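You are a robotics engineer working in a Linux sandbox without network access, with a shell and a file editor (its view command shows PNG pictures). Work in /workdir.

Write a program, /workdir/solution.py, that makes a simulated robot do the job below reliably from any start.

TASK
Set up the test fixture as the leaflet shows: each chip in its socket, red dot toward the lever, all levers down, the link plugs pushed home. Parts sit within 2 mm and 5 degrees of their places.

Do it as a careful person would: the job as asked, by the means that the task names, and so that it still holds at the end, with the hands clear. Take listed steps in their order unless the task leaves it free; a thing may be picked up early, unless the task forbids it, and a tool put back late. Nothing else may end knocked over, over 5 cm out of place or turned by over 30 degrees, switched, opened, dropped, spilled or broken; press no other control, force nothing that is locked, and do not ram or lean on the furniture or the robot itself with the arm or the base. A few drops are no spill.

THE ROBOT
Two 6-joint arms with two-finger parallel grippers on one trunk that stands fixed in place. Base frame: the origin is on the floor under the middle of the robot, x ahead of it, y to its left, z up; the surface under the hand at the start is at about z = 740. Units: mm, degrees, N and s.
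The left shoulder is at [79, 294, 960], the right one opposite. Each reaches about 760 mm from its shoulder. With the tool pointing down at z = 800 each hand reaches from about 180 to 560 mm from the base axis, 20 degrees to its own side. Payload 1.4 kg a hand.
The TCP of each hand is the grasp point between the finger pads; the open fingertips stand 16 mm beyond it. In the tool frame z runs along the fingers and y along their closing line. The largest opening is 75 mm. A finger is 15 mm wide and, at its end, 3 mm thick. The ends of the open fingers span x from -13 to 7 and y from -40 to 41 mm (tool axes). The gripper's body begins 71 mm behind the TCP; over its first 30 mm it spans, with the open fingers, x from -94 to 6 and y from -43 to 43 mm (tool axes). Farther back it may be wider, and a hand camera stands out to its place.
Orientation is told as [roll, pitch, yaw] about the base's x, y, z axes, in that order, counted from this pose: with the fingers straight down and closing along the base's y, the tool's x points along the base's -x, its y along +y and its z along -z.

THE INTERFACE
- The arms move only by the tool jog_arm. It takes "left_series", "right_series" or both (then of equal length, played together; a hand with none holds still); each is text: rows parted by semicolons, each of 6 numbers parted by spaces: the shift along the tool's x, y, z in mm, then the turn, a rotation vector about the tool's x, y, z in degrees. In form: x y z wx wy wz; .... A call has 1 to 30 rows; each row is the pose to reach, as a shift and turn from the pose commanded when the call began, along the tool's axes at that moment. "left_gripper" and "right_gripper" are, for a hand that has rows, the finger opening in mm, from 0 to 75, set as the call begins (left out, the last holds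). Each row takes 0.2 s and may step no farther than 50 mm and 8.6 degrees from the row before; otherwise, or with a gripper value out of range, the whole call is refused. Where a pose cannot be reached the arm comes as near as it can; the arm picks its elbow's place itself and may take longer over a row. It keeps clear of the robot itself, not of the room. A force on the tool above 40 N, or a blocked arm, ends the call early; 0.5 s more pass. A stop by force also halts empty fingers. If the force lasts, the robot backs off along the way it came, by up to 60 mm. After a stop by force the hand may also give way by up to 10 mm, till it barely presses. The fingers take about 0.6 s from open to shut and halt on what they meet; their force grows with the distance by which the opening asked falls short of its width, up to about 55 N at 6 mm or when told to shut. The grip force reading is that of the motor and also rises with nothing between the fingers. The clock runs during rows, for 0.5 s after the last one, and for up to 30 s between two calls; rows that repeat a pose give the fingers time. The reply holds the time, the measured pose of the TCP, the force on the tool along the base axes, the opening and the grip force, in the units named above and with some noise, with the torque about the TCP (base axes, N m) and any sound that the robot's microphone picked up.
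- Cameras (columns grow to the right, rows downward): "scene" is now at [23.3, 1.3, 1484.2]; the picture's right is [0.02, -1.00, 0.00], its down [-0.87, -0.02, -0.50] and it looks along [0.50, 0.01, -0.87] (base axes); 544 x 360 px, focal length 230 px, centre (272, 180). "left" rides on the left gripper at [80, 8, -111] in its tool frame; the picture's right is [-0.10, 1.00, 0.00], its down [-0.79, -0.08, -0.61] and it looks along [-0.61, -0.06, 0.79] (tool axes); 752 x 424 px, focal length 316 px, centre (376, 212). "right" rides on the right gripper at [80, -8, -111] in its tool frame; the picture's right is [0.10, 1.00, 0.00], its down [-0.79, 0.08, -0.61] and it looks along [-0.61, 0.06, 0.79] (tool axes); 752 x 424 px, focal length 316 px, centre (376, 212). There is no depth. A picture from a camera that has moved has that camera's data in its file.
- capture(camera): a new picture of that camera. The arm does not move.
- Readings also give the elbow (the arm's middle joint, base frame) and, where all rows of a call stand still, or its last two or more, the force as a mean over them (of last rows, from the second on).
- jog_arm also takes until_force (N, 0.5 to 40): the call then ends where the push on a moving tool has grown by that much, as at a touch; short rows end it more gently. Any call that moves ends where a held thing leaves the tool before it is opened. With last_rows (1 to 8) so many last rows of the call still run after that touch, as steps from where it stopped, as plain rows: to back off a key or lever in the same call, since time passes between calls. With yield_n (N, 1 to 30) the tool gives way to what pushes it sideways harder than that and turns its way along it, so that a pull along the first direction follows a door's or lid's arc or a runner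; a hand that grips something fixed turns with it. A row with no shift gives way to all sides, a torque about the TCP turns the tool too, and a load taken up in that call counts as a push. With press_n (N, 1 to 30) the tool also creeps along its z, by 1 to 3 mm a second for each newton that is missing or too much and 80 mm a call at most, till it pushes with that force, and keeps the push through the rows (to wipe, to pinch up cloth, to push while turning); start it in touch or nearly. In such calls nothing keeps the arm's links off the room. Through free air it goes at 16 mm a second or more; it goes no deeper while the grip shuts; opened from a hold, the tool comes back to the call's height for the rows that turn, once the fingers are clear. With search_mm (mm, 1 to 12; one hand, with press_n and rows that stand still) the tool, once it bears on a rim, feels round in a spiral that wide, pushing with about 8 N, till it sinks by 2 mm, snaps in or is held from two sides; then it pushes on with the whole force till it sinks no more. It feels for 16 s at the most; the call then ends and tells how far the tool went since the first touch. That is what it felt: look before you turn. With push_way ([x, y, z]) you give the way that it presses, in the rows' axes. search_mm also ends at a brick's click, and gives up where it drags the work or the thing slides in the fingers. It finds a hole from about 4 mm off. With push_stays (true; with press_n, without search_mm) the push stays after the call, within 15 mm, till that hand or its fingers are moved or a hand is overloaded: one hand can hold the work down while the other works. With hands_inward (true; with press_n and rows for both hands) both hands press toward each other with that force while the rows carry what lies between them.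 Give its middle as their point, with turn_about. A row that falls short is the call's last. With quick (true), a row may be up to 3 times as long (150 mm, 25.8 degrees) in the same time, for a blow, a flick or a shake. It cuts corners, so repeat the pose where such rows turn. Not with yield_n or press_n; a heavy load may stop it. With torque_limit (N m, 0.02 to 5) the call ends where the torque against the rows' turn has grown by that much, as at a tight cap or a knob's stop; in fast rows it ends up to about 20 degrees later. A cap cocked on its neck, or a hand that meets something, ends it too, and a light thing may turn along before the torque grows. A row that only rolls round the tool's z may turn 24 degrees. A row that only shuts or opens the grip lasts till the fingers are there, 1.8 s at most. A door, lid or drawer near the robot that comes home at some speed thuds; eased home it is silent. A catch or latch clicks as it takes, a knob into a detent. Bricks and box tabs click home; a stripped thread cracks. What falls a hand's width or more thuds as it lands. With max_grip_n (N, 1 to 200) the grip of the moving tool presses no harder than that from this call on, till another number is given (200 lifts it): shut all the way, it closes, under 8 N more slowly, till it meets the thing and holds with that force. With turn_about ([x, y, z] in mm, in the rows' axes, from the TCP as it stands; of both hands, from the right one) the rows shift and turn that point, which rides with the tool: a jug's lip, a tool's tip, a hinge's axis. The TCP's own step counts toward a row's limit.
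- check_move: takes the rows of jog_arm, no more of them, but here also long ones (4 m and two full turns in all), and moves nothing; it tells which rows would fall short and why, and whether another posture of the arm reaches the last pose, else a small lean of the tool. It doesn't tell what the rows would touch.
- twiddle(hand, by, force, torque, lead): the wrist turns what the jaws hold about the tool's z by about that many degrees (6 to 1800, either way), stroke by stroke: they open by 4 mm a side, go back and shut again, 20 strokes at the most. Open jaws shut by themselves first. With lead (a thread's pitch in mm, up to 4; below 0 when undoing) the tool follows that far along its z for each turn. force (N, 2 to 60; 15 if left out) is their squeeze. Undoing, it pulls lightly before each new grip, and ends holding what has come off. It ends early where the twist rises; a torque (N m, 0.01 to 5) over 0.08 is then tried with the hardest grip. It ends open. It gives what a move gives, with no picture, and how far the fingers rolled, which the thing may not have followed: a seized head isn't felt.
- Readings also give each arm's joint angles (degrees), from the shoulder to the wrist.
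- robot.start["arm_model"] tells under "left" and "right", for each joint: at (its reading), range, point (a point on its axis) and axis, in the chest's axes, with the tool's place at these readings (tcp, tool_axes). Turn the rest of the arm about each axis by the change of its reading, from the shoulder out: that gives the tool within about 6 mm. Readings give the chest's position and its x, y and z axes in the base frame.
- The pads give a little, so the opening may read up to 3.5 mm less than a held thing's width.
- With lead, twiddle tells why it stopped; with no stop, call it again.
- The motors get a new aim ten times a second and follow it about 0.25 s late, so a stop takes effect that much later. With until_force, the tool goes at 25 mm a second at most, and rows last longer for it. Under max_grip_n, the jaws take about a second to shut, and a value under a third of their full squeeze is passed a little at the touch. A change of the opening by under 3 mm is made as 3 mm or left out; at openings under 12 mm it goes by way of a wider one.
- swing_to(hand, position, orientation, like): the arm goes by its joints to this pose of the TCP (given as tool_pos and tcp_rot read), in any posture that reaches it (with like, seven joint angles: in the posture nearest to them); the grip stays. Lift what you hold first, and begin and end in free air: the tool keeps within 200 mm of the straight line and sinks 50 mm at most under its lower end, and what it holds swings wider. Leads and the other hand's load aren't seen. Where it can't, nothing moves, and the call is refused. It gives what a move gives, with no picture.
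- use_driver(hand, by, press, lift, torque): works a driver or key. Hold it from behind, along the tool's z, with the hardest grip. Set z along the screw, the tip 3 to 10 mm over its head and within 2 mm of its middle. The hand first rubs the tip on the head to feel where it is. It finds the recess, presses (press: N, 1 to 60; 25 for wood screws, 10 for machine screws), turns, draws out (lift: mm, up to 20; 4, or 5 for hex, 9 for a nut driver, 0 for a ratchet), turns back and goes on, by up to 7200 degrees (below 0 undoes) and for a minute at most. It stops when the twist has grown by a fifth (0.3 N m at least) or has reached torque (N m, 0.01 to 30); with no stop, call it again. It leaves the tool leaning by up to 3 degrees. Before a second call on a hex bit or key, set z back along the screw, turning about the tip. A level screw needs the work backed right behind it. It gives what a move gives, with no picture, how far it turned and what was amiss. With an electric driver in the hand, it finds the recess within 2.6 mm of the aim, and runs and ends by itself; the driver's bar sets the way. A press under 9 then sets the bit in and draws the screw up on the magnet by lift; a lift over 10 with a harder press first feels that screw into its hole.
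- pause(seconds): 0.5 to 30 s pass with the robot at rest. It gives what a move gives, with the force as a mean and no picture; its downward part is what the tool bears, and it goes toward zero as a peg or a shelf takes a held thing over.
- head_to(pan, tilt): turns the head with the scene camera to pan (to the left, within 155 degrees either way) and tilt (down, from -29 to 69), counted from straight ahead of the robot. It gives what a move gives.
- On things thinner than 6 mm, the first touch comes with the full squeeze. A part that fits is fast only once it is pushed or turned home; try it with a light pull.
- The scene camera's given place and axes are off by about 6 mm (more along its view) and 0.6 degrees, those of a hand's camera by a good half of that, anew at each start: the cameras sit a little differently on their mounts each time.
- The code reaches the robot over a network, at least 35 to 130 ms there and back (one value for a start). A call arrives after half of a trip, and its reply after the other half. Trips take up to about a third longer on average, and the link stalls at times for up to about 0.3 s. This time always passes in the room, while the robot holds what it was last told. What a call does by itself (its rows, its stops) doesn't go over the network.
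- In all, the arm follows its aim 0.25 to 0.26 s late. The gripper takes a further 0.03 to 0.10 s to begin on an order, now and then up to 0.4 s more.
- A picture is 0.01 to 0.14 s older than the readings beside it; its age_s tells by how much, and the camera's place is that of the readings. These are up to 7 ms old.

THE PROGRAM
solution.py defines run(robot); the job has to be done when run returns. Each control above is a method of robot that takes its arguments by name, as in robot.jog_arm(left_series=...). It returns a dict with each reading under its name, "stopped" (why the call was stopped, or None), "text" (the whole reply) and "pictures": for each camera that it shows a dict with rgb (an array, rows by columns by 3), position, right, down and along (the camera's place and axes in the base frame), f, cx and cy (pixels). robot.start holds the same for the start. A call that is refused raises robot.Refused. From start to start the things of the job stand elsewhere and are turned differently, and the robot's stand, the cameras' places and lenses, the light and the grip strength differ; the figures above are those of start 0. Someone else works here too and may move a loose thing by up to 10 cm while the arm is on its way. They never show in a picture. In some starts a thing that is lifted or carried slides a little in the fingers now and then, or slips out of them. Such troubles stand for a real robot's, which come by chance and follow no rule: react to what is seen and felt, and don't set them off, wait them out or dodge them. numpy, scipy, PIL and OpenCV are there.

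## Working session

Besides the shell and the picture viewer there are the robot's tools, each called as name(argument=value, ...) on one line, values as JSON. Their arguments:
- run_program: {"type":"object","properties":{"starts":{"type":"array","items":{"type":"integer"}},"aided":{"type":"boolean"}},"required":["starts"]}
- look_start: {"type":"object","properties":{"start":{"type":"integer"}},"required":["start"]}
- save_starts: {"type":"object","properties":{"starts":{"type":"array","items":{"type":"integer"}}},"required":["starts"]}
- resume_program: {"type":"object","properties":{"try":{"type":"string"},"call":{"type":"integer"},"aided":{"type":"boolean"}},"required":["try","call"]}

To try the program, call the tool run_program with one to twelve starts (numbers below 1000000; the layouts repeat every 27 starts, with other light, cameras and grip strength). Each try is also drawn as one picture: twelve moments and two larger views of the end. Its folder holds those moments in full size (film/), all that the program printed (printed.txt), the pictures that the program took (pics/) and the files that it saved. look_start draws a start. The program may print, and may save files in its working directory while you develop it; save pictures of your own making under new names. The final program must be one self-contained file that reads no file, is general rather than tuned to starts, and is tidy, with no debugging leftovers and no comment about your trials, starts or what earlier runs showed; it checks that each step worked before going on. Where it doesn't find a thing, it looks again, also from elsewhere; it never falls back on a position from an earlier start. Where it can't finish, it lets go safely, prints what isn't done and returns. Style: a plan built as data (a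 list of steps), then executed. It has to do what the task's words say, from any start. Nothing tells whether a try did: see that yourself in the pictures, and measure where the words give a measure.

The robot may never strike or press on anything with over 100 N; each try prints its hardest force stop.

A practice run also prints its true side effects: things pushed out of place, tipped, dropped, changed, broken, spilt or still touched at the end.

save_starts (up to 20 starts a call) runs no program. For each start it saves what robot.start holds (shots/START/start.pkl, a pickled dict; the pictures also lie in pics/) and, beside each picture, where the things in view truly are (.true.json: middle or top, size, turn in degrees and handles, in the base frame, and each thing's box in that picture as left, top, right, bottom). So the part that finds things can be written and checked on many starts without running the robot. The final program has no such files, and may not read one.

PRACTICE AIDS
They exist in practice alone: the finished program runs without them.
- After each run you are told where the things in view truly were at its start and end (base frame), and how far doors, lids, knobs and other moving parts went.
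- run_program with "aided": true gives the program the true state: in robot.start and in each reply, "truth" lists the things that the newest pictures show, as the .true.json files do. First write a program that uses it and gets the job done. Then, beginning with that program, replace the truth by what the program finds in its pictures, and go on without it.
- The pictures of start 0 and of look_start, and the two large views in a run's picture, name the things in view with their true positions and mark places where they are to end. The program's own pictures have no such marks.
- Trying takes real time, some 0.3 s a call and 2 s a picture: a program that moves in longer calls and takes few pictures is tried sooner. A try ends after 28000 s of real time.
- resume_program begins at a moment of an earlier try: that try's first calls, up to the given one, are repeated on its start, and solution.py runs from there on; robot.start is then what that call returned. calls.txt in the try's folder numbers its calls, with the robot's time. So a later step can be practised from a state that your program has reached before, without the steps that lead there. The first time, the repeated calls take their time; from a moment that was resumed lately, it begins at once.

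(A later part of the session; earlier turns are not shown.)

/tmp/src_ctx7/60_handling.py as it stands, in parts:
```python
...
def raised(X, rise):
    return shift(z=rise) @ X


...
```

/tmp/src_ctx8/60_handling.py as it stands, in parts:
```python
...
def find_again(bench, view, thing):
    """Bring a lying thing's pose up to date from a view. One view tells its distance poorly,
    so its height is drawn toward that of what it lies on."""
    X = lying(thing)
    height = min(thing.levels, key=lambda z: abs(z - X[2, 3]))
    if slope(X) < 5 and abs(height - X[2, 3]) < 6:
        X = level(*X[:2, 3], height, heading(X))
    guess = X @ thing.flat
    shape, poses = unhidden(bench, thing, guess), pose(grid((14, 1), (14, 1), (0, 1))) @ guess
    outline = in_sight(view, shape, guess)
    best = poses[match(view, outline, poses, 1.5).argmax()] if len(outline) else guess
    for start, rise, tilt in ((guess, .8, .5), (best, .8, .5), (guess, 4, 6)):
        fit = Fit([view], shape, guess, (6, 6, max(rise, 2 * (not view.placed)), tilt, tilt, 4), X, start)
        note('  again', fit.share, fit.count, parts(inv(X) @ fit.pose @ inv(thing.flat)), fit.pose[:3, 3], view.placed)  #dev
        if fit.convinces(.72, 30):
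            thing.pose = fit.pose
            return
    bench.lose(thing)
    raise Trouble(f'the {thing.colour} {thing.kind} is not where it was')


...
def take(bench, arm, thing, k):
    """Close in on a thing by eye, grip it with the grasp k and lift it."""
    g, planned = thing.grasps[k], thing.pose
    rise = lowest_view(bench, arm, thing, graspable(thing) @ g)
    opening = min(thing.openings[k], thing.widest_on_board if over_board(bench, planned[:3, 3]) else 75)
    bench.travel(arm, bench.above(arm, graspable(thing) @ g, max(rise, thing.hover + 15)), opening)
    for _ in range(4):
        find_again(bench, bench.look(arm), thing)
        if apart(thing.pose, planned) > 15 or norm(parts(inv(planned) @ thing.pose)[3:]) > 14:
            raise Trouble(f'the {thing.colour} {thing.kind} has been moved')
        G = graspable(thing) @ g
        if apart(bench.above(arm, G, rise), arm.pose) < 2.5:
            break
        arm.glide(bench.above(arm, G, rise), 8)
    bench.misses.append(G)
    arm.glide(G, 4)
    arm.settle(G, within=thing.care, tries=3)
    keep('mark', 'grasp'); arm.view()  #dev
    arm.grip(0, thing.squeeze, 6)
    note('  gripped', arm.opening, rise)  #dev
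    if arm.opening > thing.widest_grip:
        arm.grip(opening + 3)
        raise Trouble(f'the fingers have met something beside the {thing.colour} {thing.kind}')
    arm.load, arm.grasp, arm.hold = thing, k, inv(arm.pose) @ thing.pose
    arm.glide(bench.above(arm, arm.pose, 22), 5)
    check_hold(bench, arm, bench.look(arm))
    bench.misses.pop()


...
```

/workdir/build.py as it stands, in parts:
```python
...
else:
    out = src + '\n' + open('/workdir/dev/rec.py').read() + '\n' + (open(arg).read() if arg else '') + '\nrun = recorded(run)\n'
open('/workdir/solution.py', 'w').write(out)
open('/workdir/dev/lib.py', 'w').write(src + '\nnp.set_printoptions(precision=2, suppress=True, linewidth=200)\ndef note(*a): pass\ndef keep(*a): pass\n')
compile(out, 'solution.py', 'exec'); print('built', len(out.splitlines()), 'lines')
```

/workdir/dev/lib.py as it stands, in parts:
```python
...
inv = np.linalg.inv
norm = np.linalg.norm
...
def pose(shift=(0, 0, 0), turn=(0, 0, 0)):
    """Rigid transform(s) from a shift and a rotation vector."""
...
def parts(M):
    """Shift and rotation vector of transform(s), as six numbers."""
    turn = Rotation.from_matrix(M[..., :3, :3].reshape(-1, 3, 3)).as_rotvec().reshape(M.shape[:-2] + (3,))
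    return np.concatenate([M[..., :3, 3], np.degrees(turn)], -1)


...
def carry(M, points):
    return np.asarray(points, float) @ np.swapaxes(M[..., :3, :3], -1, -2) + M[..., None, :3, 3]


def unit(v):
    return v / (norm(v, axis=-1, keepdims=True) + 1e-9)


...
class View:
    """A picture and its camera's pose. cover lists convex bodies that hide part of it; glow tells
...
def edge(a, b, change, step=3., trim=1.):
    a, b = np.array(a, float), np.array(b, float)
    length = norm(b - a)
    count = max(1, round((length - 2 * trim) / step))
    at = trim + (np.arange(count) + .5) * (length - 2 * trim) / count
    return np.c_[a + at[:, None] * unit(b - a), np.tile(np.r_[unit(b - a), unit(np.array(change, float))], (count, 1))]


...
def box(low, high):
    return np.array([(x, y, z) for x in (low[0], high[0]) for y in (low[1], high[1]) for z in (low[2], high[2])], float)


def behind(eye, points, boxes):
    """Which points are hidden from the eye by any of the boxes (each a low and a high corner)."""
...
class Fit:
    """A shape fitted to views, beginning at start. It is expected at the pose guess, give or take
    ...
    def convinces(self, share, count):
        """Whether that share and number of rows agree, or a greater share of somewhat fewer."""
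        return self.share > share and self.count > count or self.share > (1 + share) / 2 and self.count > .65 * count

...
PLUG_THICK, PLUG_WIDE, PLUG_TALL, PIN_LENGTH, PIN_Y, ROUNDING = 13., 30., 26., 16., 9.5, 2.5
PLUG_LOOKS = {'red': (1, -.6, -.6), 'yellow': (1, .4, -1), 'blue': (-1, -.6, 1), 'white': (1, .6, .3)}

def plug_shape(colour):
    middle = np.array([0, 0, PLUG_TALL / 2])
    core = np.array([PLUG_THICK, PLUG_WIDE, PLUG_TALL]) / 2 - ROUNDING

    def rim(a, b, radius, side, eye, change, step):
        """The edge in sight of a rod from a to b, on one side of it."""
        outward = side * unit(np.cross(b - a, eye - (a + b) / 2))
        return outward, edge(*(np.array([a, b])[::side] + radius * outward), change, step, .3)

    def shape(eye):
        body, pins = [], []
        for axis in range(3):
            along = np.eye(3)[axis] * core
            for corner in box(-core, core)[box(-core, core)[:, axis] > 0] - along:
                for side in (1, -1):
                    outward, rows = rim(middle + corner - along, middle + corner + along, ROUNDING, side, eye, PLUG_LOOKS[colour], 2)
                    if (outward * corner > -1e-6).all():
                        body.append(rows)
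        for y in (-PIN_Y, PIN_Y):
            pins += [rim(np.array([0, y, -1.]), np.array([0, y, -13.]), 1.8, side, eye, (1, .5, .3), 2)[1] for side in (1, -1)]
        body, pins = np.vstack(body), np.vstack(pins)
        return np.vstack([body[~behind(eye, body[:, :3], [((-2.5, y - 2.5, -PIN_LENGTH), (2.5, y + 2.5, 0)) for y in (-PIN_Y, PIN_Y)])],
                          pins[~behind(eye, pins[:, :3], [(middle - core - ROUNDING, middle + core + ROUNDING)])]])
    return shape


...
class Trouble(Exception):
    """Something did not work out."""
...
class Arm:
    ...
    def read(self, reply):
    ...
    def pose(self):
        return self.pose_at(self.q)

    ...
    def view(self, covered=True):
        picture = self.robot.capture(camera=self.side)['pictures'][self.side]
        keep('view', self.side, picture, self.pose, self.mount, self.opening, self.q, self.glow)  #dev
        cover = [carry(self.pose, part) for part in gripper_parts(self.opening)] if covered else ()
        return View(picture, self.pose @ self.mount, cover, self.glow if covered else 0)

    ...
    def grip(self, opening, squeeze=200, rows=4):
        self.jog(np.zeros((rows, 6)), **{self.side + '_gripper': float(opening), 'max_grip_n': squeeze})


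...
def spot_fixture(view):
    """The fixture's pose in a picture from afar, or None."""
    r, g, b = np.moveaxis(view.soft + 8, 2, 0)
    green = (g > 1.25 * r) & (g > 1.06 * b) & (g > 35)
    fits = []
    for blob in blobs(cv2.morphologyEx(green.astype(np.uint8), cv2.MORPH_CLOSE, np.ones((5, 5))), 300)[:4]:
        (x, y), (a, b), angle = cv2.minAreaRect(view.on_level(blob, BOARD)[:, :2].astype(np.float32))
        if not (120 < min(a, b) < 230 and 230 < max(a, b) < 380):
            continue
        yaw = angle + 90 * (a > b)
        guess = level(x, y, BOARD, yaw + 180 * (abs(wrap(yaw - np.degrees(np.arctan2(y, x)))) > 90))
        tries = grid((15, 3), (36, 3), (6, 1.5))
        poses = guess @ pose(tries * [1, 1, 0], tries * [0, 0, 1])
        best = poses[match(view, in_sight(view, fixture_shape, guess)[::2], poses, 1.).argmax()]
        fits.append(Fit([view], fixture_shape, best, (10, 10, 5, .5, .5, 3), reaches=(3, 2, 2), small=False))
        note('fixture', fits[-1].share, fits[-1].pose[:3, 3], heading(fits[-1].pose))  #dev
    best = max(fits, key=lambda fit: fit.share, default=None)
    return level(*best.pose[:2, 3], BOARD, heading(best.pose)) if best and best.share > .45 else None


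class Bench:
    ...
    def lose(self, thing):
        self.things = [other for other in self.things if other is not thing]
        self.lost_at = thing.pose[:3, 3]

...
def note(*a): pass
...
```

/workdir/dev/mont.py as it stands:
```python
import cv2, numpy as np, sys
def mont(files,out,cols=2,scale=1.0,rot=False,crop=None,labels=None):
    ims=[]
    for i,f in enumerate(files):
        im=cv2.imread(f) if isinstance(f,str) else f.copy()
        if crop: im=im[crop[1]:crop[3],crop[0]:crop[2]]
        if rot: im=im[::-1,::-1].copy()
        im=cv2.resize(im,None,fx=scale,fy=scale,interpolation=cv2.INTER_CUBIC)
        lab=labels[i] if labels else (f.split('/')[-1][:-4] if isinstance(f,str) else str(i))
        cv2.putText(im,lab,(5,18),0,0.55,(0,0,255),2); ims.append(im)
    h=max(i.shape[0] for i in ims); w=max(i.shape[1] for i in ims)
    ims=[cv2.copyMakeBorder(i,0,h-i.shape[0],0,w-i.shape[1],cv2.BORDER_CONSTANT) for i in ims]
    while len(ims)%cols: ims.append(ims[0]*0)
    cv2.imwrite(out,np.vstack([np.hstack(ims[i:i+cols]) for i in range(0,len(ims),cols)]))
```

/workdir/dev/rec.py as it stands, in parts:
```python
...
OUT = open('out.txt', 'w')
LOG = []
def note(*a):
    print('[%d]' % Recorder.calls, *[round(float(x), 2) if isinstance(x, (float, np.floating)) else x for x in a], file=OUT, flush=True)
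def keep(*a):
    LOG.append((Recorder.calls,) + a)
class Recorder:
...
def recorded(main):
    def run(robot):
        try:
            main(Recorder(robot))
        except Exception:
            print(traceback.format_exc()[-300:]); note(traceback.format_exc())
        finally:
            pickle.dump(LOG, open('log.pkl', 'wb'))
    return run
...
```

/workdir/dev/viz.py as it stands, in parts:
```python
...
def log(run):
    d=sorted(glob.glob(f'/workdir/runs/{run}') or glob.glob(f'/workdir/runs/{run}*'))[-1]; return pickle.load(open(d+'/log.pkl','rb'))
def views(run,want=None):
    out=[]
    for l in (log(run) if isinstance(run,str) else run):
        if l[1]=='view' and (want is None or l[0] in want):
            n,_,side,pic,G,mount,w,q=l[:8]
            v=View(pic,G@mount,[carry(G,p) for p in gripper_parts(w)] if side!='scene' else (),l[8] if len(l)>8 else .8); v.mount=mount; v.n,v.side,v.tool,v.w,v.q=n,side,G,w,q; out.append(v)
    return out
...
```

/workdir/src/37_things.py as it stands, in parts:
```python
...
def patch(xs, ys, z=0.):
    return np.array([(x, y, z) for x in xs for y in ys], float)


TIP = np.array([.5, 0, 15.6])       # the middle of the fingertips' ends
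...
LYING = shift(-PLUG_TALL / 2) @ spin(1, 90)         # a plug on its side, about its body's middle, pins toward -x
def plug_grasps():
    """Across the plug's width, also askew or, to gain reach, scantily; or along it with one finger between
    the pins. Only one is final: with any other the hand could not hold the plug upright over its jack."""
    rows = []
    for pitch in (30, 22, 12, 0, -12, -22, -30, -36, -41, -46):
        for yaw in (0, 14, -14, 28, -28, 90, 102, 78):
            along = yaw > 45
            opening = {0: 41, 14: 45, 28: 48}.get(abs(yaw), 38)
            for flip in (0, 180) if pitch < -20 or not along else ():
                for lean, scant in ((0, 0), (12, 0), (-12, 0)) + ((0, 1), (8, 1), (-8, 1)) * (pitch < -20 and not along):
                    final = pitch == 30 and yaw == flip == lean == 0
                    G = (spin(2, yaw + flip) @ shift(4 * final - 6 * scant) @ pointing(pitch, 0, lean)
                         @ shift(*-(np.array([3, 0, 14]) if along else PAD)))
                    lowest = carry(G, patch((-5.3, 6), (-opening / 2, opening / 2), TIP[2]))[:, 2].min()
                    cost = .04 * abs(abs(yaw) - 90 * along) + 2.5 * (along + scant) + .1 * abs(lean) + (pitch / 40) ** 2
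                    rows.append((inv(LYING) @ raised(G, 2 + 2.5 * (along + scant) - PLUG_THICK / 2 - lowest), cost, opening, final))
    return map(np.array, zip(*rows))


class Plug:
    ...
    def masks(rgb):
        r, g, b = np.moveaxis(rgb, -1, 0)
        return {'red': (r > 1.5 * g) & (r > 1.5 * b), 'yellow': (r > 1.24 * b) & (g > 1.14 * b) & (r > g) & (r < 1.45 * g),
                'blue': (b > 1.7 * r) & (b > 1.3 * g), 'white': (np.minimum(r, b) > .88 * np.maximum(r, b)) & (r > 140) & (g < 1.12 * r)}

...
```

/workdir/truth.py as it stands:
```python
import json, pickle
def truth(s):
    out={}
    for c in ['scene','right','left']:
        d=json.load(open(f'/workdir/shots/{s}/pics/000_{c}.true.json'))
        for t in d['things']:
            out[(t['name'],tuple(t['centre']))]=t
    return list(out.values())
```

View /workdir/v/a.png

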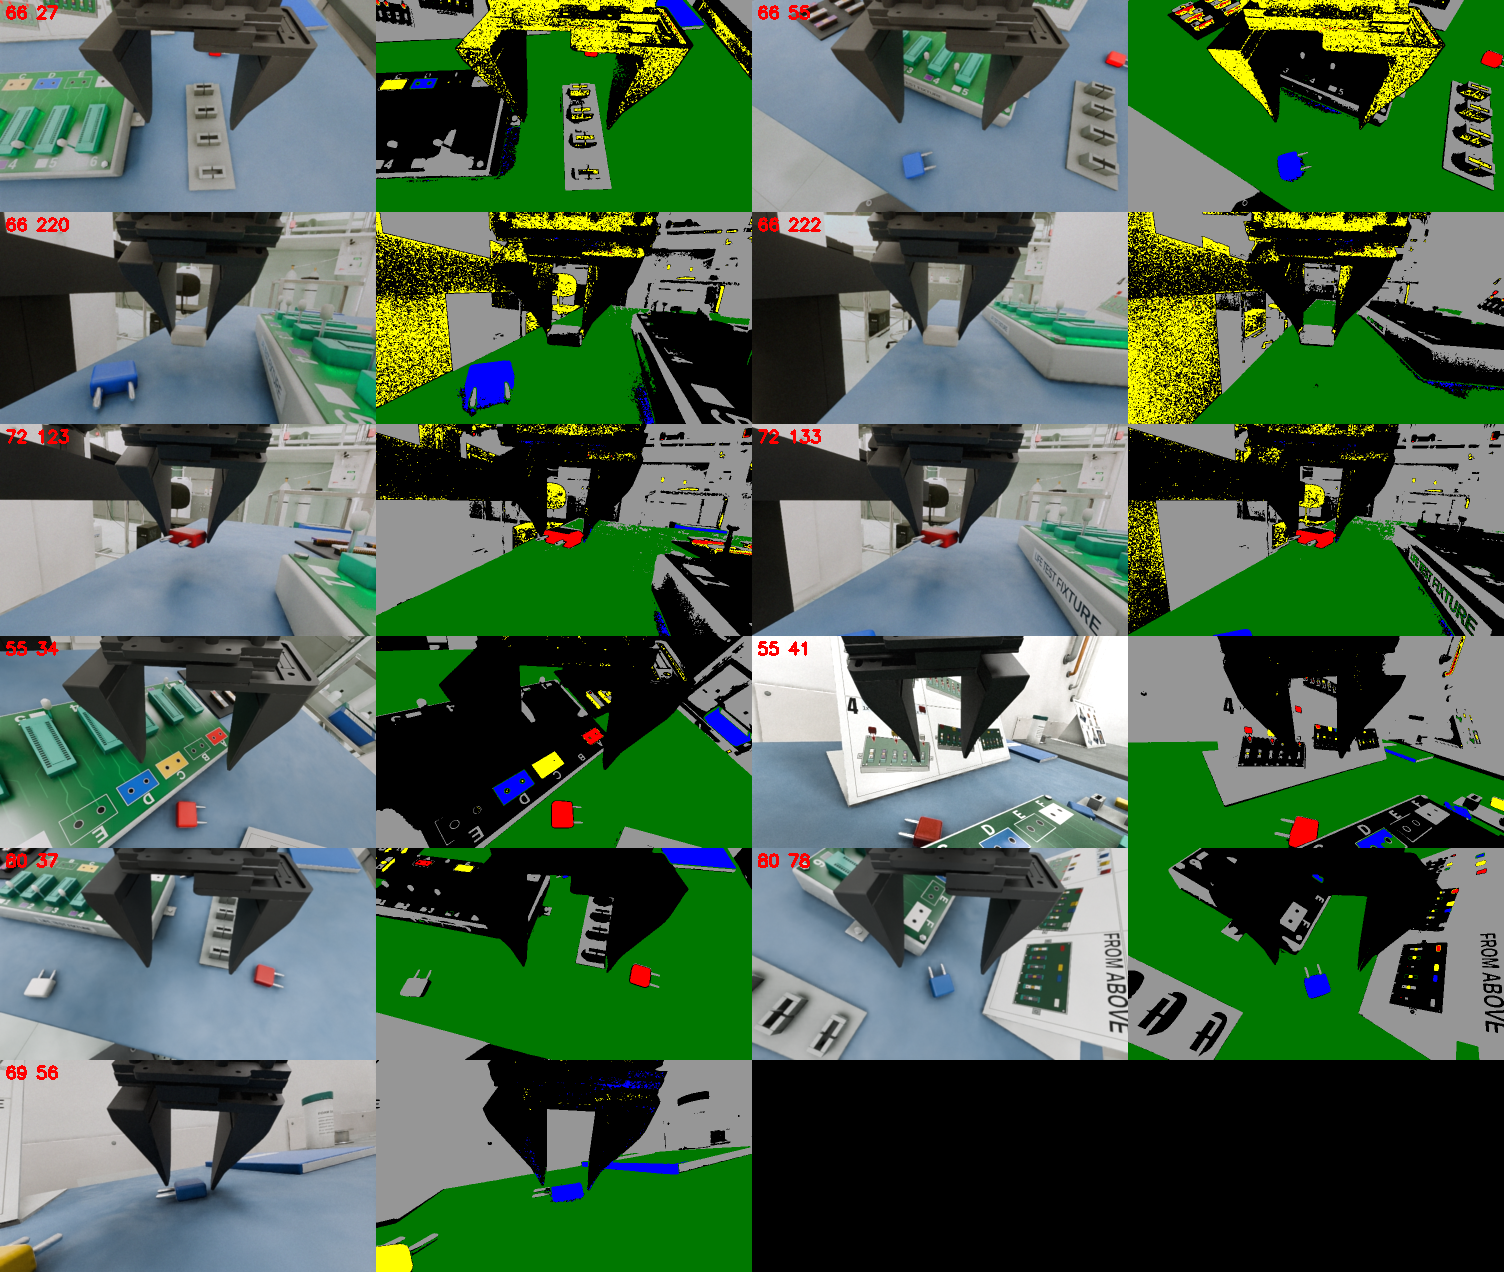

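```bash
cd /workdir && python3 - <<'EOF'
def sub(f,a,b,n=1):
    s=open(f).read(); assert s.count(a)>=1,(f,a); open(f,'w').write(s.replace(a,b) if n==0 else s.replace(a,b,n))
sub('src/37_things.py','''        return {'red': (r > 1.5 * g) & (r > 1.5 * b), 'yellow': (r > 1.24 * b) & (g > 1.14 * b) & (r > g) & (r < 1.45 * g),
                'blue': (b > 1.7 * r) & (b > 1.3 * g), 'white': (np.minimum(r, b) > .88 * np.maximum(r, b)) & (r > 140) & (g < 1.12 * r)}''',
'''        return {'red': (r > 1.5 * g) & (r > 1.5 * b) & (r > 70),
                'yellow': (r > 1.24 * b) & (g > 1.14 * b) & (r > g) & (r < 1.45 * g) & (r > 115),
                'blue': (b > 1.7 * r) & (b > 1.3 * g) & (b > 60),
                'white': (np.minimum(r, b) > .88 * np.maximum(r, b)) & (g < 1.12 * r) & (r > 140)}''')
sub('src/37_things.py','''                    lowest = carry(G, patch((-5.3, 6), (-opening / 2, opening / 2), TIP[2]))[:, 2].min()
                    cost = .04 * abs(abs(yaw) - 90 * along) + 2.5 * (along + scant) + .1 * abs(lean) + (pitch / 40) ** 2
                    rows.append((inv(LYING) @ raised(G, 2 + 2.5 * (along + scant) - PLUG_THICK / 2 - lowest), cost, opening, final))
''','''                    lowest = min(carry(G, patch((-5.3, 6), (5.5 - opening / 2, opening / 2 - 5.5), TIP[2])), key=lambda tip: tip[2])
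                    G = raised(G, (.5 if lean else 2 + along) - PLUG_THICK / 2 - lowest[2])
                    cost = (.04 * abs(abs(yaw) - 90 * along) + 2.5 * (along + scant) + .15 * abs(lean) + (pitch / 40) ** 2
                            + 2 * bool(along and lean and lowest[0] < 0))
                    rows.append((inv(LYING) @ G, cost, opening, final))
''')
sub('src/60_handling.py','''    arm.grip(0, thing.squeeze, 6)''','''    arm.grip(0, thing.squeeze if thing.final[k] else 14, 6)''')
sub('src/60_handling.py','''    for start, rise, tilt in ((guess, .8, .5), (best, .8, .5), (guess, 4, 6)):
        fit = Fit([view], shape, guess, (6, 6, max(rise, 2 * (not view.placed)), tilt, tilt, 4), X, start)
        note('  again', fit.share, fit.count, parts(inv(X) @ fit.pose @ inv(thing.flat)), fit.pose[:3, 3], view.placed)  #dev
        if fit.convinces(.72, 30):
            thing.pose = fit.pose
            return
    bench.lose(thing)
    raise Trouble(f'the {thing.colour} {thing.kind} is not where it was')
''','''    fits = []
    for start, rise, tilt in ((guess, .8, .5), (best, .8, .5), (guess, 4, 6)):
        fits.append(Fit([view], shape, guess, (6, 6, max(rise, 2 * (not view.placed)), tilt, tilt, 4), X, start))
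        note('  again', fits[-1].share, fits[-1].count, parts(inv(X) @ fits[-1].pose @ inv(thing.flat)), (fits[-1].pose @ inv(thing.flat))[:3, 3], view.placed)  #dev
        if fits[-1].convinces(.72, 30):
            break
    fit = max(fits, key=lambda fit: fit.share)
    if not fit.convinces(.56, 30):
        bench.lose(thing)
        raise Trouble(f'the {thing.colour} {thing.kind} is not where it was')
    thing.pose = fit.pose
''')
EOF
python3 build.py; head -45 runs/025_start72/profile.txt | cut -c1-130; cat src/70_chips.py src/75_levers.py src/80_plugs.py
```

```text
built 1863 lines
         38945603 function calls (38525615 primitive calls) in 84.075 seconds

   Ordered by: cumulative time
   List reduced from 681 to 159 due to restriction <'solution'>
   List reduced from 159 to 32 due to restriction <32>

   ncalls  tottime  percall  cumtime  percall filename:lineno(function)
        1    0.000    0.000   84.078   84.078 solution.py:1816(run)
        1    0.000    0.000   84.045   84.045 solution.py:1839(run)
       10    0.001    0.000   67.193    6.719 solution.py:1187(search)
        1    0.000    0.000   63.260   63.260 solution.py:1761(make_plan)
        4    0.000    0.000   63.260   15.815 solution.py:1767(<lambda>)
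        4    0.000    0.000   63.260   15.815 solution.py:1755(how_far_back)
       42    0.017    0.000   61.496    1.464 solution.py:1169(take_stock)
       42    0.318    0.008   61.461    1.463 solution.py:566(spot)
     5230    0.977    0.000   30.395    0.006 solution.py:440(shape)
   146440    1.397    0.000   27.775    0.000 solution.py:435(rim)
     2557    4.774    0.002   27.509    0.011 solution.py:273(match)
      771    0.449    0.001   23.782    0.031 solution.py:315(__init__)
     3238    0.039    0.000   16.583    0.005 solution.py:261(in_sight)
   148752    2.296    0.000   15.267    0.000 solution.py:229(edge)
       69    0.002    0.000   12.794    0.185 solution.py:1130(look)
       47    0.002    0.000   12.415    0.264 solution.py:1075(look_at)
        3    0.000    0.000   11.495    3.832 solution.py:1457(pick_up)
       69    0.026    0.000    8.513    0.123 solution.py:1100(sight)
   605520    1.756    0.000    6.596    0.000 solution.py:78(unit)
        3    0.018    0.006    5.249    1.750 solution.py:1404(set_down)
     8909    0.069    0.000    4.132    0.000 solution.py:662(bend)
     5762    0.521    0.000    3.929    0.001 solution.py:199(edges)
     8909    1.010    0.000    3.864    0.000 solution.py:127(gravity_torques)
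        3    0.007    0.002    3.804    1.268 solution.py:1235(inspect)
        1    0.001    0.001    3.562    3.562 solution.py:1142(get_bearings)
       83    0.417    0.005    3.325    0.040 solution.py:913(survey)
       45    0.004    0.000    3.215    0.071 solution.py:700(learn)
     5681    0.076    0.000    3.171    0.001 solution.py:665(stretch)
    19217    1.205    0.000    3.143    0.000 solution.py:97(link_frames)
     4374    0.065    0.000    2.977    0.001 solution.py:709(misses)
     5581    0.041    0.000    2.922    0.001 solution.py:671(model)
       69    0.069    0.001    2.899    0.042 solution.py:923(take_in)


# ---------------------------------------------------------------- chips

SEAT_Z = 15.5       # the top of a seated chip over the board


def seat_of(bench, station):
    return bench.fixture @ shift(SOCKET_X, STATIONS[station], SEAT_Z)


def chip_is_seated(bench, arm, chip, station):
    """Judge from two views whether a chip lies flat in its socket; brings its pose up to date."""
    seat, views = seat_of(bench, station), [bench.look(arm)]
    aside = bench.above(arm, shift(0, -90 * arm.s, 0) @ arm.pose, 40)
    bench.travel(arm, aside)
    views.append(bench.look(arm))
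    fit = max((Fit(views, chip.shape, X, (5, 5, 5, 5, 5, 5)) for X in (seat, chip.pose)), key=lambda fit: fit.share * fit.count)
    miss = parts(inv(seat) @ fit.pose)
    note('  seated', fit.share, fit.count, miss, [view.placed for view in views])  #dev
    if fit.share < .6 or fit.count < 50:
        bench.lose(chip)
        raise Trouble(f'the {chip.colour} chip is not on socket {station + 1}')
    chip.pose = fit.pose
    return (abs(miss) < [1.9, 1.9, 1.1, 6, 1.9, 3.5]).all()


def seat_chip(bench, arm, station):
    """Lower a chip nose first and a little short into its socket, slide it ahead and let go."""
    chip, seat = arm.load, seat_of(bench, station)
    over = seat @ shift(-1, 0, 7) @ spin(1, 2.5)
    bench.travel(arm, raised(over, 17) @ inv(arm.hold))
    check_hold(bench, arm, bench.look(arm))
    for _ in range(3):
        arm.glide(over @ inv(arm.hold), 5)
        for _ in range(4):
            check_hold(bench, arm, bench.look(arm))
            miss = parts(inv(over) @ chip.pose)
            note('  over', miss)  #dev
            if (abs(miss) < [1, .55, 2, 3, 2.5, .7]).all():
                break
            arm.settle(over, arm.hold, .45, 4, (.6, 1, .3, .2, .25, .7))
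        arm.nudge((0, 0, -(inv(seat) @ chip.pose)[2, 3] - 1.5), 5)
        check_hold(bench, arm, bench.look(arm, True))
        miss = parts(inv(seat) @ chip.pose)
        note('  down', miss, arm.force)  #dev
        if abs(miss[1]) + .44 * abs(miss[5]) < 1.6:
            break
        arm.glide(raised(arm.pose, 9), 4)
    arm.lean(arm.pose, seat[:3, :3] @ [2, 0, -1.5], TIP)
    check_hold(bench, arm, bench.look(arm, True))  #dev
    note('  ahead', parts(inv(seat) @ chip.pose), arm.force)  #dev
    arm.lean(arm.pose, np.array([0, 0, -.5]), TIP, 2)
    let_go(bench, arm, 25)
    if chip_is_seated(bench, arm, chip, station):
        chip.home = station
    return chip.home is not None


def put_chip(bench, station, colour):
    bring(bench, Chip, colour, seat_of(bench, station), lambda arm: seat_chip(bench, arm, station))


# ---------------------------------------------------------------- levers
# Lever frame: the pivot, z along the lever.

KNOB_OUT, KNOB_RADIUS, KNOB_STRETCH = 22.3, 3.6, 2.4


def lever_at(bench, station, angle):
    return bench.fixture @ shift(-56, STATIONS[station] + 13.5, 7.4) @ spin(1, -angle)


def knob_shape(eye):
    ray = unit(np.array([0, 0, KNOB_OUT]) - eye)
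    across, a = unit(np.cross(ray, [0, 0, 1.])), (np.arange(16)[:, None] + .5) * np.pi / 8
    outward = np.cos(a) * across + np.sin(a) * np.cross(ray, across)
    points = KNOB_RADIUS * outward + (KNOB_OUT + KNOB_STRETCH * np.sign(outward[:, 2:])) * [0, 0, 1]
    return np.c_[points, np.cross(outward, ray), np.tile(unit(np.array([1, .3, .6])), (16, 1))]


def lever_angle(bench, view, station):
    """How far a lever has been turned down, or None where the view doesn't show it."""
    angles = np.arange(-2, 96, 1.)
    poses = lever_at(bench, station, angles)
    outlines = np.array([np.c_[carry(X, rows[:, :3]), rows[:, 3:6] @ X[:3, :3].T, rows[:, 6:]]
                         for X in poses for rows in [knob_shape((inv(X) @ view.camera)[:3, 3])]]).reshape(-1, 9)
    target, inward, weight, _ = trace(view, np.eye(4), outlines, 2)
    miss = ((view.pixels(outlines[:, :3]) - target) * inward).sum(1)
    scores = (weight * np.exp(-miss ** 2) * view.sees(outlines[:, :3])).reshape(len(angles), -1).mean(1)
    note('  lever', station, angles[scores.argmax()], scores.max(), np.sort(scores[abs(angles - angles[scores.argmax()]) > 8])[-1])  #dev
    return angles[scores.argmax()] if scores.max() > .4 else None


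KNOB_GRIP = np.array([0, 0, 12.])       # where the knob sits between the pads


def at_knob(bench, station, angle, pitch):
    knob = carry(lever_at(bench, station, angle), [(0, 0, KNOB_OUT)])[0]
    return level(*knob, heading(bench.fixture)) @ spin(1, pitch) @ DOWN @ shift(*-KNOB_GRIP)


def turn_lever(bench, arm, station, angle, pitch, force):
    """Bear on the gripped knob, harder whenever it sticks; gives the last force. The push trails the
    knob's way, so that it eases as the lever turns and the springy arm cannot slam it down."""
    at_stop = 0
    while at_stop < 3 and force < 34 and arm.opening > 3:
        arm.lean(at_knob(bench, station, angle, pitch), -force * lever_at(bench, station, angle - 15)[:3, 0], KNOB_GRIP, 2)
        view = bench.look(arm, True)
        knob = carry(inv(lever_at(bench, station, 0)) @ arm.pose, [KNOB_GRIP])[0]
        now = np.degrees(np.arctan2(-knob[0], knob[2]))
        note('  turn', force, now, knob, arm.force, view.placed, true_lever(bench, station))  #dev
        force += 2 * (now < angle + 4)
        at_stop += now > 87
        angle = float(np.clip(now, angle, 90))
    arm.lean(arm.pose, np.zeros(3), KNOB_GRIP, 4)
    return force


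def close_lever(bench, station):
    """Take a lever by its knob and turn it, till a look shows it down."""
    options = [(float(strain(arm, np.array([at_knob(bench, station, a, pitch) for a in (0, 90)])).max()) + abs(pitch + 15) / 15, arm, pitch)
               for arm in bench.arms for pitch in (-5, -15, -25, -35)]
    _, arm, pitch = min(options, key=lambda option: option[0] + option[1].parked)
    angle, force = 0., 5.
    for enough in (89, 89, 88, 87, 87, 87):
        try:
            bench.travel(arm, raised(at_knob(bench, station, 90 * (angle > 45), pitch), 24 + 20 * (angle > 45)), 18)
            seen = lever_angle(bench, bench.look(arm), station)
            if seen is not None and seen >= enough:
                bench.levers_down.add(station)
                return
            angle = angle if seen is None else min(seen, 90)
            G = at_knob(bench, station, angle, pitch)
            arm.glide(G, 6)
            bench.look(arm)
            arm.settle(G, within=.8, tries=3)
            arm.grip(0, 200, 6)
            note('  knob', arm.side, pitch, arm.opening)  #dev
            force, angle = max(5, turn_lever(bench, arm, station, angle, pitch, force) - 8), 90
            arm.grip(15)
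            arm.glide(raised(arm.pose, 24), 6)
        except Trouble as error:
            note('TROUBLE', error)  #dev
            arm.grip(15)
            recover(bench)
    raise Trouble(f'lever {station + 1} does not stay down')


# ---------------------------------------------------------------- plugs
# A hand that holds a plug upright has its camera level with the board and the jack out of sight,
# so the pins feel for their holes. The wrist is too weak at that tilt to push the plug home.

PIN_TIPS = shift(z=-PIN_LENGTH)


def jack_of(bench, station):
    return bench.fixture @ shift(JACK_X, STATIONS[station])


def pins_depth(arm, jack):
    """How far the tips of the held plug's pins are below the board's top."""
    return -(inv(jack) @ arm.pose @ arm.hold @ PIN_TIPS)[2, 3]


def bear_down(arm, X, force, rub=np.zeros((0, 3))):
    """Press on the held plug, whose pins' tips are at X."""
    arm.lean(X @ inv(arm.hold @ PIN_TIPS), np.array([0, 0, -force]), carry(arm.hold, [(0, 0, -8)])[0], 4, rub @ X[:3, :3].T)


def spiral(first, last):
    radii = np.arange(first, last, .15)
    return radii[:, None] * np.c_[np.cos(6 * radii), .7 * np.sin(6 * radii), 0 * radii]


def plug_gap(bench, arm, plug, G):
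    """How far a plug that stands in its jack is from home, seen from over the grasp G; None if it is not there."""
    jack = jack_of(bench, plug.home)
    for rise in (28, 45, 70):
        bench.travel(arm, bench.above(arm, G, rise), 42)
        view = bench.look(arm)
        fit = max((Fit([view], unhidden(bench, plug, X), X, (.3, .8, 2, 1, 1.5, 1), X @ PIN_TIPS, reaches=(2.5, 2, 2))
                   for X in (raised(jack, gap) for gap in np.arange(0, 13, 1.5))), key=lambda fit: fit.share * fit.count)
        note('  gap', fit.share, fit.count, parts(inv(jack) @ fit.pose), view.placed)  #dev
        if view.placed and fit.share > .6 and fit.count > 25:
            plug.pose = fit.pose
            return (inv(jack) @ fit.pose)[2, 3]
    return None


def push_home(bench, plug):
    """Take a plug that stands in its jack with a steep hand, and bear on it harder and harder till it snaps."""
    options = [(arm, jack_of(bench, plug.home) @ shift(z=17) @ pointing(pitch) @ shift(*-PAD), abs(pitch + 20) / 6)
               for arm in bench.arms for pitch in range(-20, -41, -5)]
    arm, G, _ = min(options, key=lambda option: strain(*option[:2]) + option[2] + option[0].parked)
    gap, snapped = plug_gap(bench, arm, plug, G), False
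    for strongest in (28, 32, 36, 36):
        if gap is None:
            return snapped
        try:
            arm.glide(raised(G, gap), 5)
            bench.look(arm)
            arm.settle(raised(G, gap), within=1, tries=3)
            arm.grip(0, 200, 6)
            for force in range(12, strongest + 1, 4):
                arm.lean(G, np.array([0, 0, -force]), PAD, 2)
                note('  push', force, parts(inv(G) @ arm.pose), arm.force, arm.heard, arm.opening)  #dev
                if 'snap' in arm.heard:
                    snapped = True
                    arm.lean(G, np.array([0, 0, -min(force + 10, 34)]), PAD, 3)
                    break
            arm.lean(arm.pose, np.zeros(3), PAD, 4)
        except Trouble as error:
            note('TROUBLE', error)  #dev
        arm.grip(42)
        arm.glide(raised(arm.pose, 28), 6)
        gap = plug_gap(bench, arm, plug, G)
        if gap is not None and gap < .8:
            return True
    return snapped


def insert_plug(bench, arm, station):
    """Rub the pins over the board in a widening spiral till they sink into their holes, let go and push."""
    plug, jack = arm.load, jack_of(bench, station)
    aim = jack @ shift(1.5)
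    bench.travel(arm, raised(aim, 16) @ inv(arm.hold @ PIN_TIPS))
    check_hold(bench, arm, bench.look(arm))
    arm.glide(raised(aim, 3) @ inv(arm.hold @ PIN_TIPS), 5)
    check_hold(bench, arm, bench.look(arm))
    note('  hover', parts(inv(jack) @ arm.pose @ arm.hold @ PIN_TIPS))  #dev
    for radius in (1, 2.8, 4.6, 6.4):
        bear_down(arm, aim, 6, spiral(radius, radius + 1.8))
        note('  rubbed', parts(inv(jack) @ arm.pose @ arm.hold @ PIN_TIPS), arm.force)  #dev
        if pins_depth(arm, jack) > 4.2:
            bear_down(arm, raised(jack, -8), 8)
            break
    arm.lean(arm.pose, np.zeros(3), PAD, 3)
    note('  relaxed', parts(inv(jack) @ arm.pose @ arm.hold @ PIN_TIPS), arm.force)  #dev
    if pins_depth(arm, jack) < 4.5:
        arm.glide(raised(arm.pose, 18), 4)
        return False
    let_go(bench, arm, 42)
    plug.pose, plug.home = raised(jack, 7), station
    if not push_home(bench, plug):
        bench.lose(plug)
        raise Trouble(f'the {plug.colour} plug is not home in its jack')
    return True


def put_plug(bench, station, colour):
    bring(bench, Plug, colour, jack_of(bench, station), lambda arm: insert_plug(bench, arm, station))
```

```bash
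cd /workdir && ls runs/025_start55/pics | head -8; ls runs/025_start55/pics | wc -l; nproc; free -m; python3 - <<'EOF'
import sys; sys.path.insert(0,'/workdir/dev')
from viz import *
L=[l for l in log('025_start55') if l[1]=='view']
print(len(L),[ (l[0],l[2]) for l in L[:6]], L[5][3].keys())
import glob
for l in L[3:6]:
    for f in glob.glob(f'runs/025_start55/pics/*_{l[2]}.png'):
        im=cv2.imread(f)[...,::-1]
        if im.shape==l[3]['rgb'].shape and (im==l[3]['rgb']).all(): print(l[0],f)
EOF
```

```text
000_left.json
000_left.png
000_right.json
000_right.png
000_scene.json
000_scene.png
001_left.json
001_left.png
110
2
               total        used        free      shared  buff/cache   available
Mem:            3984         357        2853          13        1010        3626
Swap:              0           0           0
52 [(1, 'left'), (3, 'right'), (6, 'scene'), (8, 'left'), (10, 'left'), (12, 'left')] dict_keys(['position', 'right', 'down', 'along', 'f', 'cx', 'cy', 'age_s', 'rgb'])
8 runs/025_start55/pics/008_left.png
10 runs/025_start55/pics/011_left.png
12 runs/025_start55/pics/013_left.png
```

```bash
cd /workdir && python3 - <<'EOF'
def sub(f,a,b,n=1):
    s=open(f).read(); assert s.count(a)>=1,(f,a); open(f,'w').write(s.replace(a,b) if n==0 else s.replace(a,b,n))
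s=open('src/35_shapes.py').read()
i=s.index('def plug_shape')
s=s[:i]+'''def plug_shape(colour):
    """The plug as rods along its rounded edges and its pins; each rod is listed in both directions."""
    middle, half = np.array([0, 0, PLUG_TALL / 2]), np.array([PLUG_THICK, PLUG_WIDE, PLUG_TALL]) / 2
    corners = box(ROUNDING - half, half - ROUNDING)
    rims = np.vstack([edge(middle + a, middle + b, PLUG_LOOKS[colour], 2, .3) for a in corners for b in corners if (a != b).sum() == 1])
    pins = np.vstack([edge((0, y, z - 7), (0, y, -z - 7), (1, .5, .3), 2, .3) for y in (-PIN_Y, PIN_Y) for z in (6, -6)])
    pin_boxes = [((-2.5, y - 2.5, -PIN_LENGTH), (2.5, y + 2.5, 0)) for y in (-PIN_Y, PIN_Y)]

    def shape(eye):
        off_rims, off_pins = (np.pad(unit(np.cross(rows[:, 3:6], eye - rows[:, :3])), ((0, 0), (0, 6))) for rows in (rims, pins))
        outer = (off_rims[:, :3] * (rims[:, :3] - middle) > -1e-6).all(1)
        body, rods = (rims + ROUNDING * off_rims)[outer], pins + 1.8 * off_pins
        return np.vstack([body[~behind(eye, body[:, :3], pin_boxes)], rods[~behind(eye, rods[:, :3], [(middle - half, middle + half)])]])
    return shape

'''
import shutil; shutil.copy('dev/lib.py','/tmp/oldlib.py')
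open('src/35_shapes.py','w').write(s)
sub('dev/rec.py','''LOG = []
''','''LOG = open('log.pk2', 'wb')
''')
sub('dev/rec.py','''    LOG.append((Recorder.calls,) + a)''','''    if a[0] == 'view': a = a[:2] + ({**a[2], 'rgb': cv2.imencode('.png', a[2]['rgb'], [16, 1])[1]},) + a[3:]
    pickle.dump((Recorder.calls,) + a, LOG)''')
sub('dev/rec.py','''            pickle.dump(LOG, open('log.pkl', 'wb'))''','''            LOG.close()''')
sub('dev/viz.py','''return pickle.load(open(d+'/log.pkl','rb'))''','''import os
    if os.path.exists(d+'/log.pkl'): return pickle.load(open(d+'/log.pkl','rb'))
    out=[]; f=open(d+'/log.pk2','rb')
    while True:
        try: out.append(pickle.load(f))
        except Exception: return out''')
sub('dev/viz.py','''            v=View(pic,''','''            if pic['rgb'].ndim<3: pic={**pic,'rgb':cv2.imdecode(pic['rgb'],1)}
            v=View(pic,''')
EOF
python3 build.py; python3 - <<'EOF'
import sys,time; sys.path[:0]=['/tmp','/workdir/dev']
import oldlib, lib, numpy as np
a,b=oldlib.plug_shape('red'),lib.plug_shape('red')
for eye in ([100,20,30],[-80,100,-90],[10,-5,150]):
    eye=np.array(eye,float); A,B=a(eye),b(eye)
    d=np.linalg.norm(A[:,None]-B[None],axis=2); print(A.shape,B.shape,d.min(1).max(),d.min(0).max())
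t=time.time(); [b(eye) for _ in range(200)]; print((time.time()-t)/200)
t=time.time(); [a(eye) for _ in range(200)]; print((time.time()-t)/200)
EOF
python3 dev/feas.py 1 15 18 22 24 25 26 12 2>&1 | tail -9; tail -8 dev/feas.py
```

```text
built 1853 lines
(76, 9) (76, 9) 7.674266093748477e-11 7.674266093748477e-11
(68, 9) (68, 9) 1.9629604810563936e-11 1.9629604810563936e-11
(52, 9) (52, 9) 2.478957327282853e-10 2.478957327282853e-10
0.0001668858528137207
0.0018848860263824463
Traceback (most recent call last):
  File "/workdir/dev/feas.py", line 46, in <module>
    w.append('%s%.0f:%.1f'%(arm.side[0],strain(arm,J@g),b.vantage(wa,pt,240,28,wa.bearing(pt)-heading(b.fixture)-65*wa.s,arm)[0])); arm.q=PARKED.copy()
                                                        ~~~~~~~~~^^^^^^^^^^^^^^^^^^^^^^^^^^^^^^^^^^^^^^^^^^^^^^^^^^^^^^^^^^^^
TypeError: Bench.vantage() takes from 4 to 6 positional arguments but 7 were given
    w=[]
    for k in ST.values():
        g=Plug.grasps[Plug.final][0]; J=jack_of(b,k)
        for arm in b.arms:
            if np.isfinite(strain(arm,J@g)):
                arm.q=arm.joints_for(raised(J,36)@g); wa=b.other(arm); pt=raised(J,12)[:3,3]
                w.append('%s%.0f:%.1f'%(arm.side[0],strain(arm,J@g),b.vantage(wa,pt,240,28,wa.bearing(pt)-heading(b.fixture)-65*wa.s,arm)[0])); arm.q=PARKED.copy()
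    print(line,' '.join(w),flush=True)
```

```bash
cd /workdir && python3 - <<'EOF'
s=open('dev/feas.py').read(); i=s.index('    w=[]'); open('dev/feas.py','w').write(s[:i]+'    print(line,flush=True)\n')
EOF
time python3 dev/feas.py 2>&1 | tail -28
```

```text
 0 r   8.4 r 93 /  8.3 | y   8.1 r 63 /  8.1 | b  11.5 r237 / 11.3 | w   8.9 r150 /  8.8 | 
 1 r  57.1 l372 / 65.1 | y   8.6 r 93 /  8.5 | b   8.9 r150 /  8.8 | w   8.5 r150 /  8.5 | 
 2 r   8.2 r 60 /  8.1 | y   8.2 r 93 /  8.2 | b  10.1 r264 / 10.1 | w   8.4 r123 /  8.4 | 
 3 r   9.3 r111 /  9.3 | y  11.8 r288 / 11.8 | b  11.2 r240 / 11.2 | w   9.7 r390 /  9.7 | 
 4 r   8.3 r 93 /  8.3 | y   8.9 r156 /  8.8 | b   8.4 r120 /  8.2 | w   8.4 r 60 /  8.3 | 
 5 r   8.3 r 90 /  8.3 | y   9.8 r336 /  9.7 | b   8.4 r120 /  8.3 | w   8.8 r150 /  8.8 | 
 6 r   9.2 r228 /  9.2 | y   8.5 r 90 /  8.5 | b  15.0 r453 / 15.7 | w   8.3 r 63 /  8.4 | 
 7 r   8.3 r 90 /  8.3 | y   8.8 r156 /  8.7 | b  11.2 r474 / 11.2 | w   9.9 r330 /  9.8 | 
 8 r   9.3 r123 /  9.2 | y   8.4 l 90 /  8.4 | b   8.7 r 93 /  8.6 | w   8.3 r 93 /  8.3 | 
 9 r   9.2 r234 /  8.8 | y   8.3 r 90 /  8.0 | b   8.4 r120 /  8.3 | w   9.1 r228 /  9.0 | 
10 r   8.8 r156 /  8.7 | y   8.5 r123 /  8.4 | b  20.1 r515 / 13.1 | w   8.1 r 90 /  8.1 | 
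11 r   8.2 r 90 /  8.2 | y   8.2 r120 /  8.2 | b   8.2 r 90 /  8.1 | w   8.8 r120 /  8.8 | 
12 r  24.8 r369 / 12.1 | y   8.3 r 90 /  8.1 | b   8.3 r 63 /  8.3 | w   9.5 r312 /  9.4 | 
13 r   8.2 r 93 /  8.2 | y   8.2 r 63 /  8.2 | b   8.8 r156 /  8.7 | w   8.8 r 63 /  8.8 | 
14 r   9.6 r390 /  9.6 | y   8.6 r120 /  8.3 | b   8.4 r 63 /  8.2 | w   8.3 r 60 /  8.2 | 
15 r   8.1 r 93 /  8.1 | y   9.4 r312 /  9.3 | b  36.5 r522 / 49.2 | w  11.8 r213 / 11.7 | 
16 r   8.4 r 90 /  8.4 | y   8.8 r 60 /  8.3 | b ? | w  13.2 r372 / 13.2 | 
17 r  16.0 r438 / 10.5 | y   8.1 r 63 /  8.1 | b ? | w   9.9 r312 /  9.7 | 
18 r  11.1 r420 / 11.1 | y  50.7 r361 / 50.7 | b   8.4 r 90 /  8.4 | w  24.5 r213 / 11.2 | 
19 r  13.3 r168 / 13.1 | y   9.0 r228 /  9.0 | b   8.3 r 93 /  8.2 | w   9.3 r234 /  9.1 | 
20 r   9.6 r390 /  9.6 | y   8.1 r 90 /  8.1 | b  23.3 r378 / 12.7 | w   9.2 r234 /  9.2 | 
21 r  12.3 r366 / 21.5 | y  10.3 r270 / 10.0 | b   8.4 r120 /  8.3 | w   1.8 r  0 /  1.8 | 
22 r   8.9 r228 /  8.9 | y  11.6 r342 / 11.6 | b  42.2 l442 / 42.2 | w  14.1 r459 / 14.1 | 
23 r  10.9 r348 / 10.9 | y   9.9 r462 /  9.9 | b   8.2 r 90 /  8.2 | w  10.3 r360 / 10.3 | 
24 r   8.7 r150 /  8.7 | y   8.5 l120 /  8.5 | b   9.1 r312 /  9.1 | w  29.6 l378 / 29.6 | 
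25 r  13.2 l 90 / 13.3 | y  95.4 l350 / 95.4 | b   8.8 l120 /  9.0 | w   8.6 l123 /  8.7 | 
26 r   8.4 r 60 /  8.4 | y  18.9 r364 / 18.9 | b  10.3 r264 / 10.3 | w   8.6 r 93 /  8.6 | 
real	1m6.603s
user	1m6.430s
sys	0m0.199s
```

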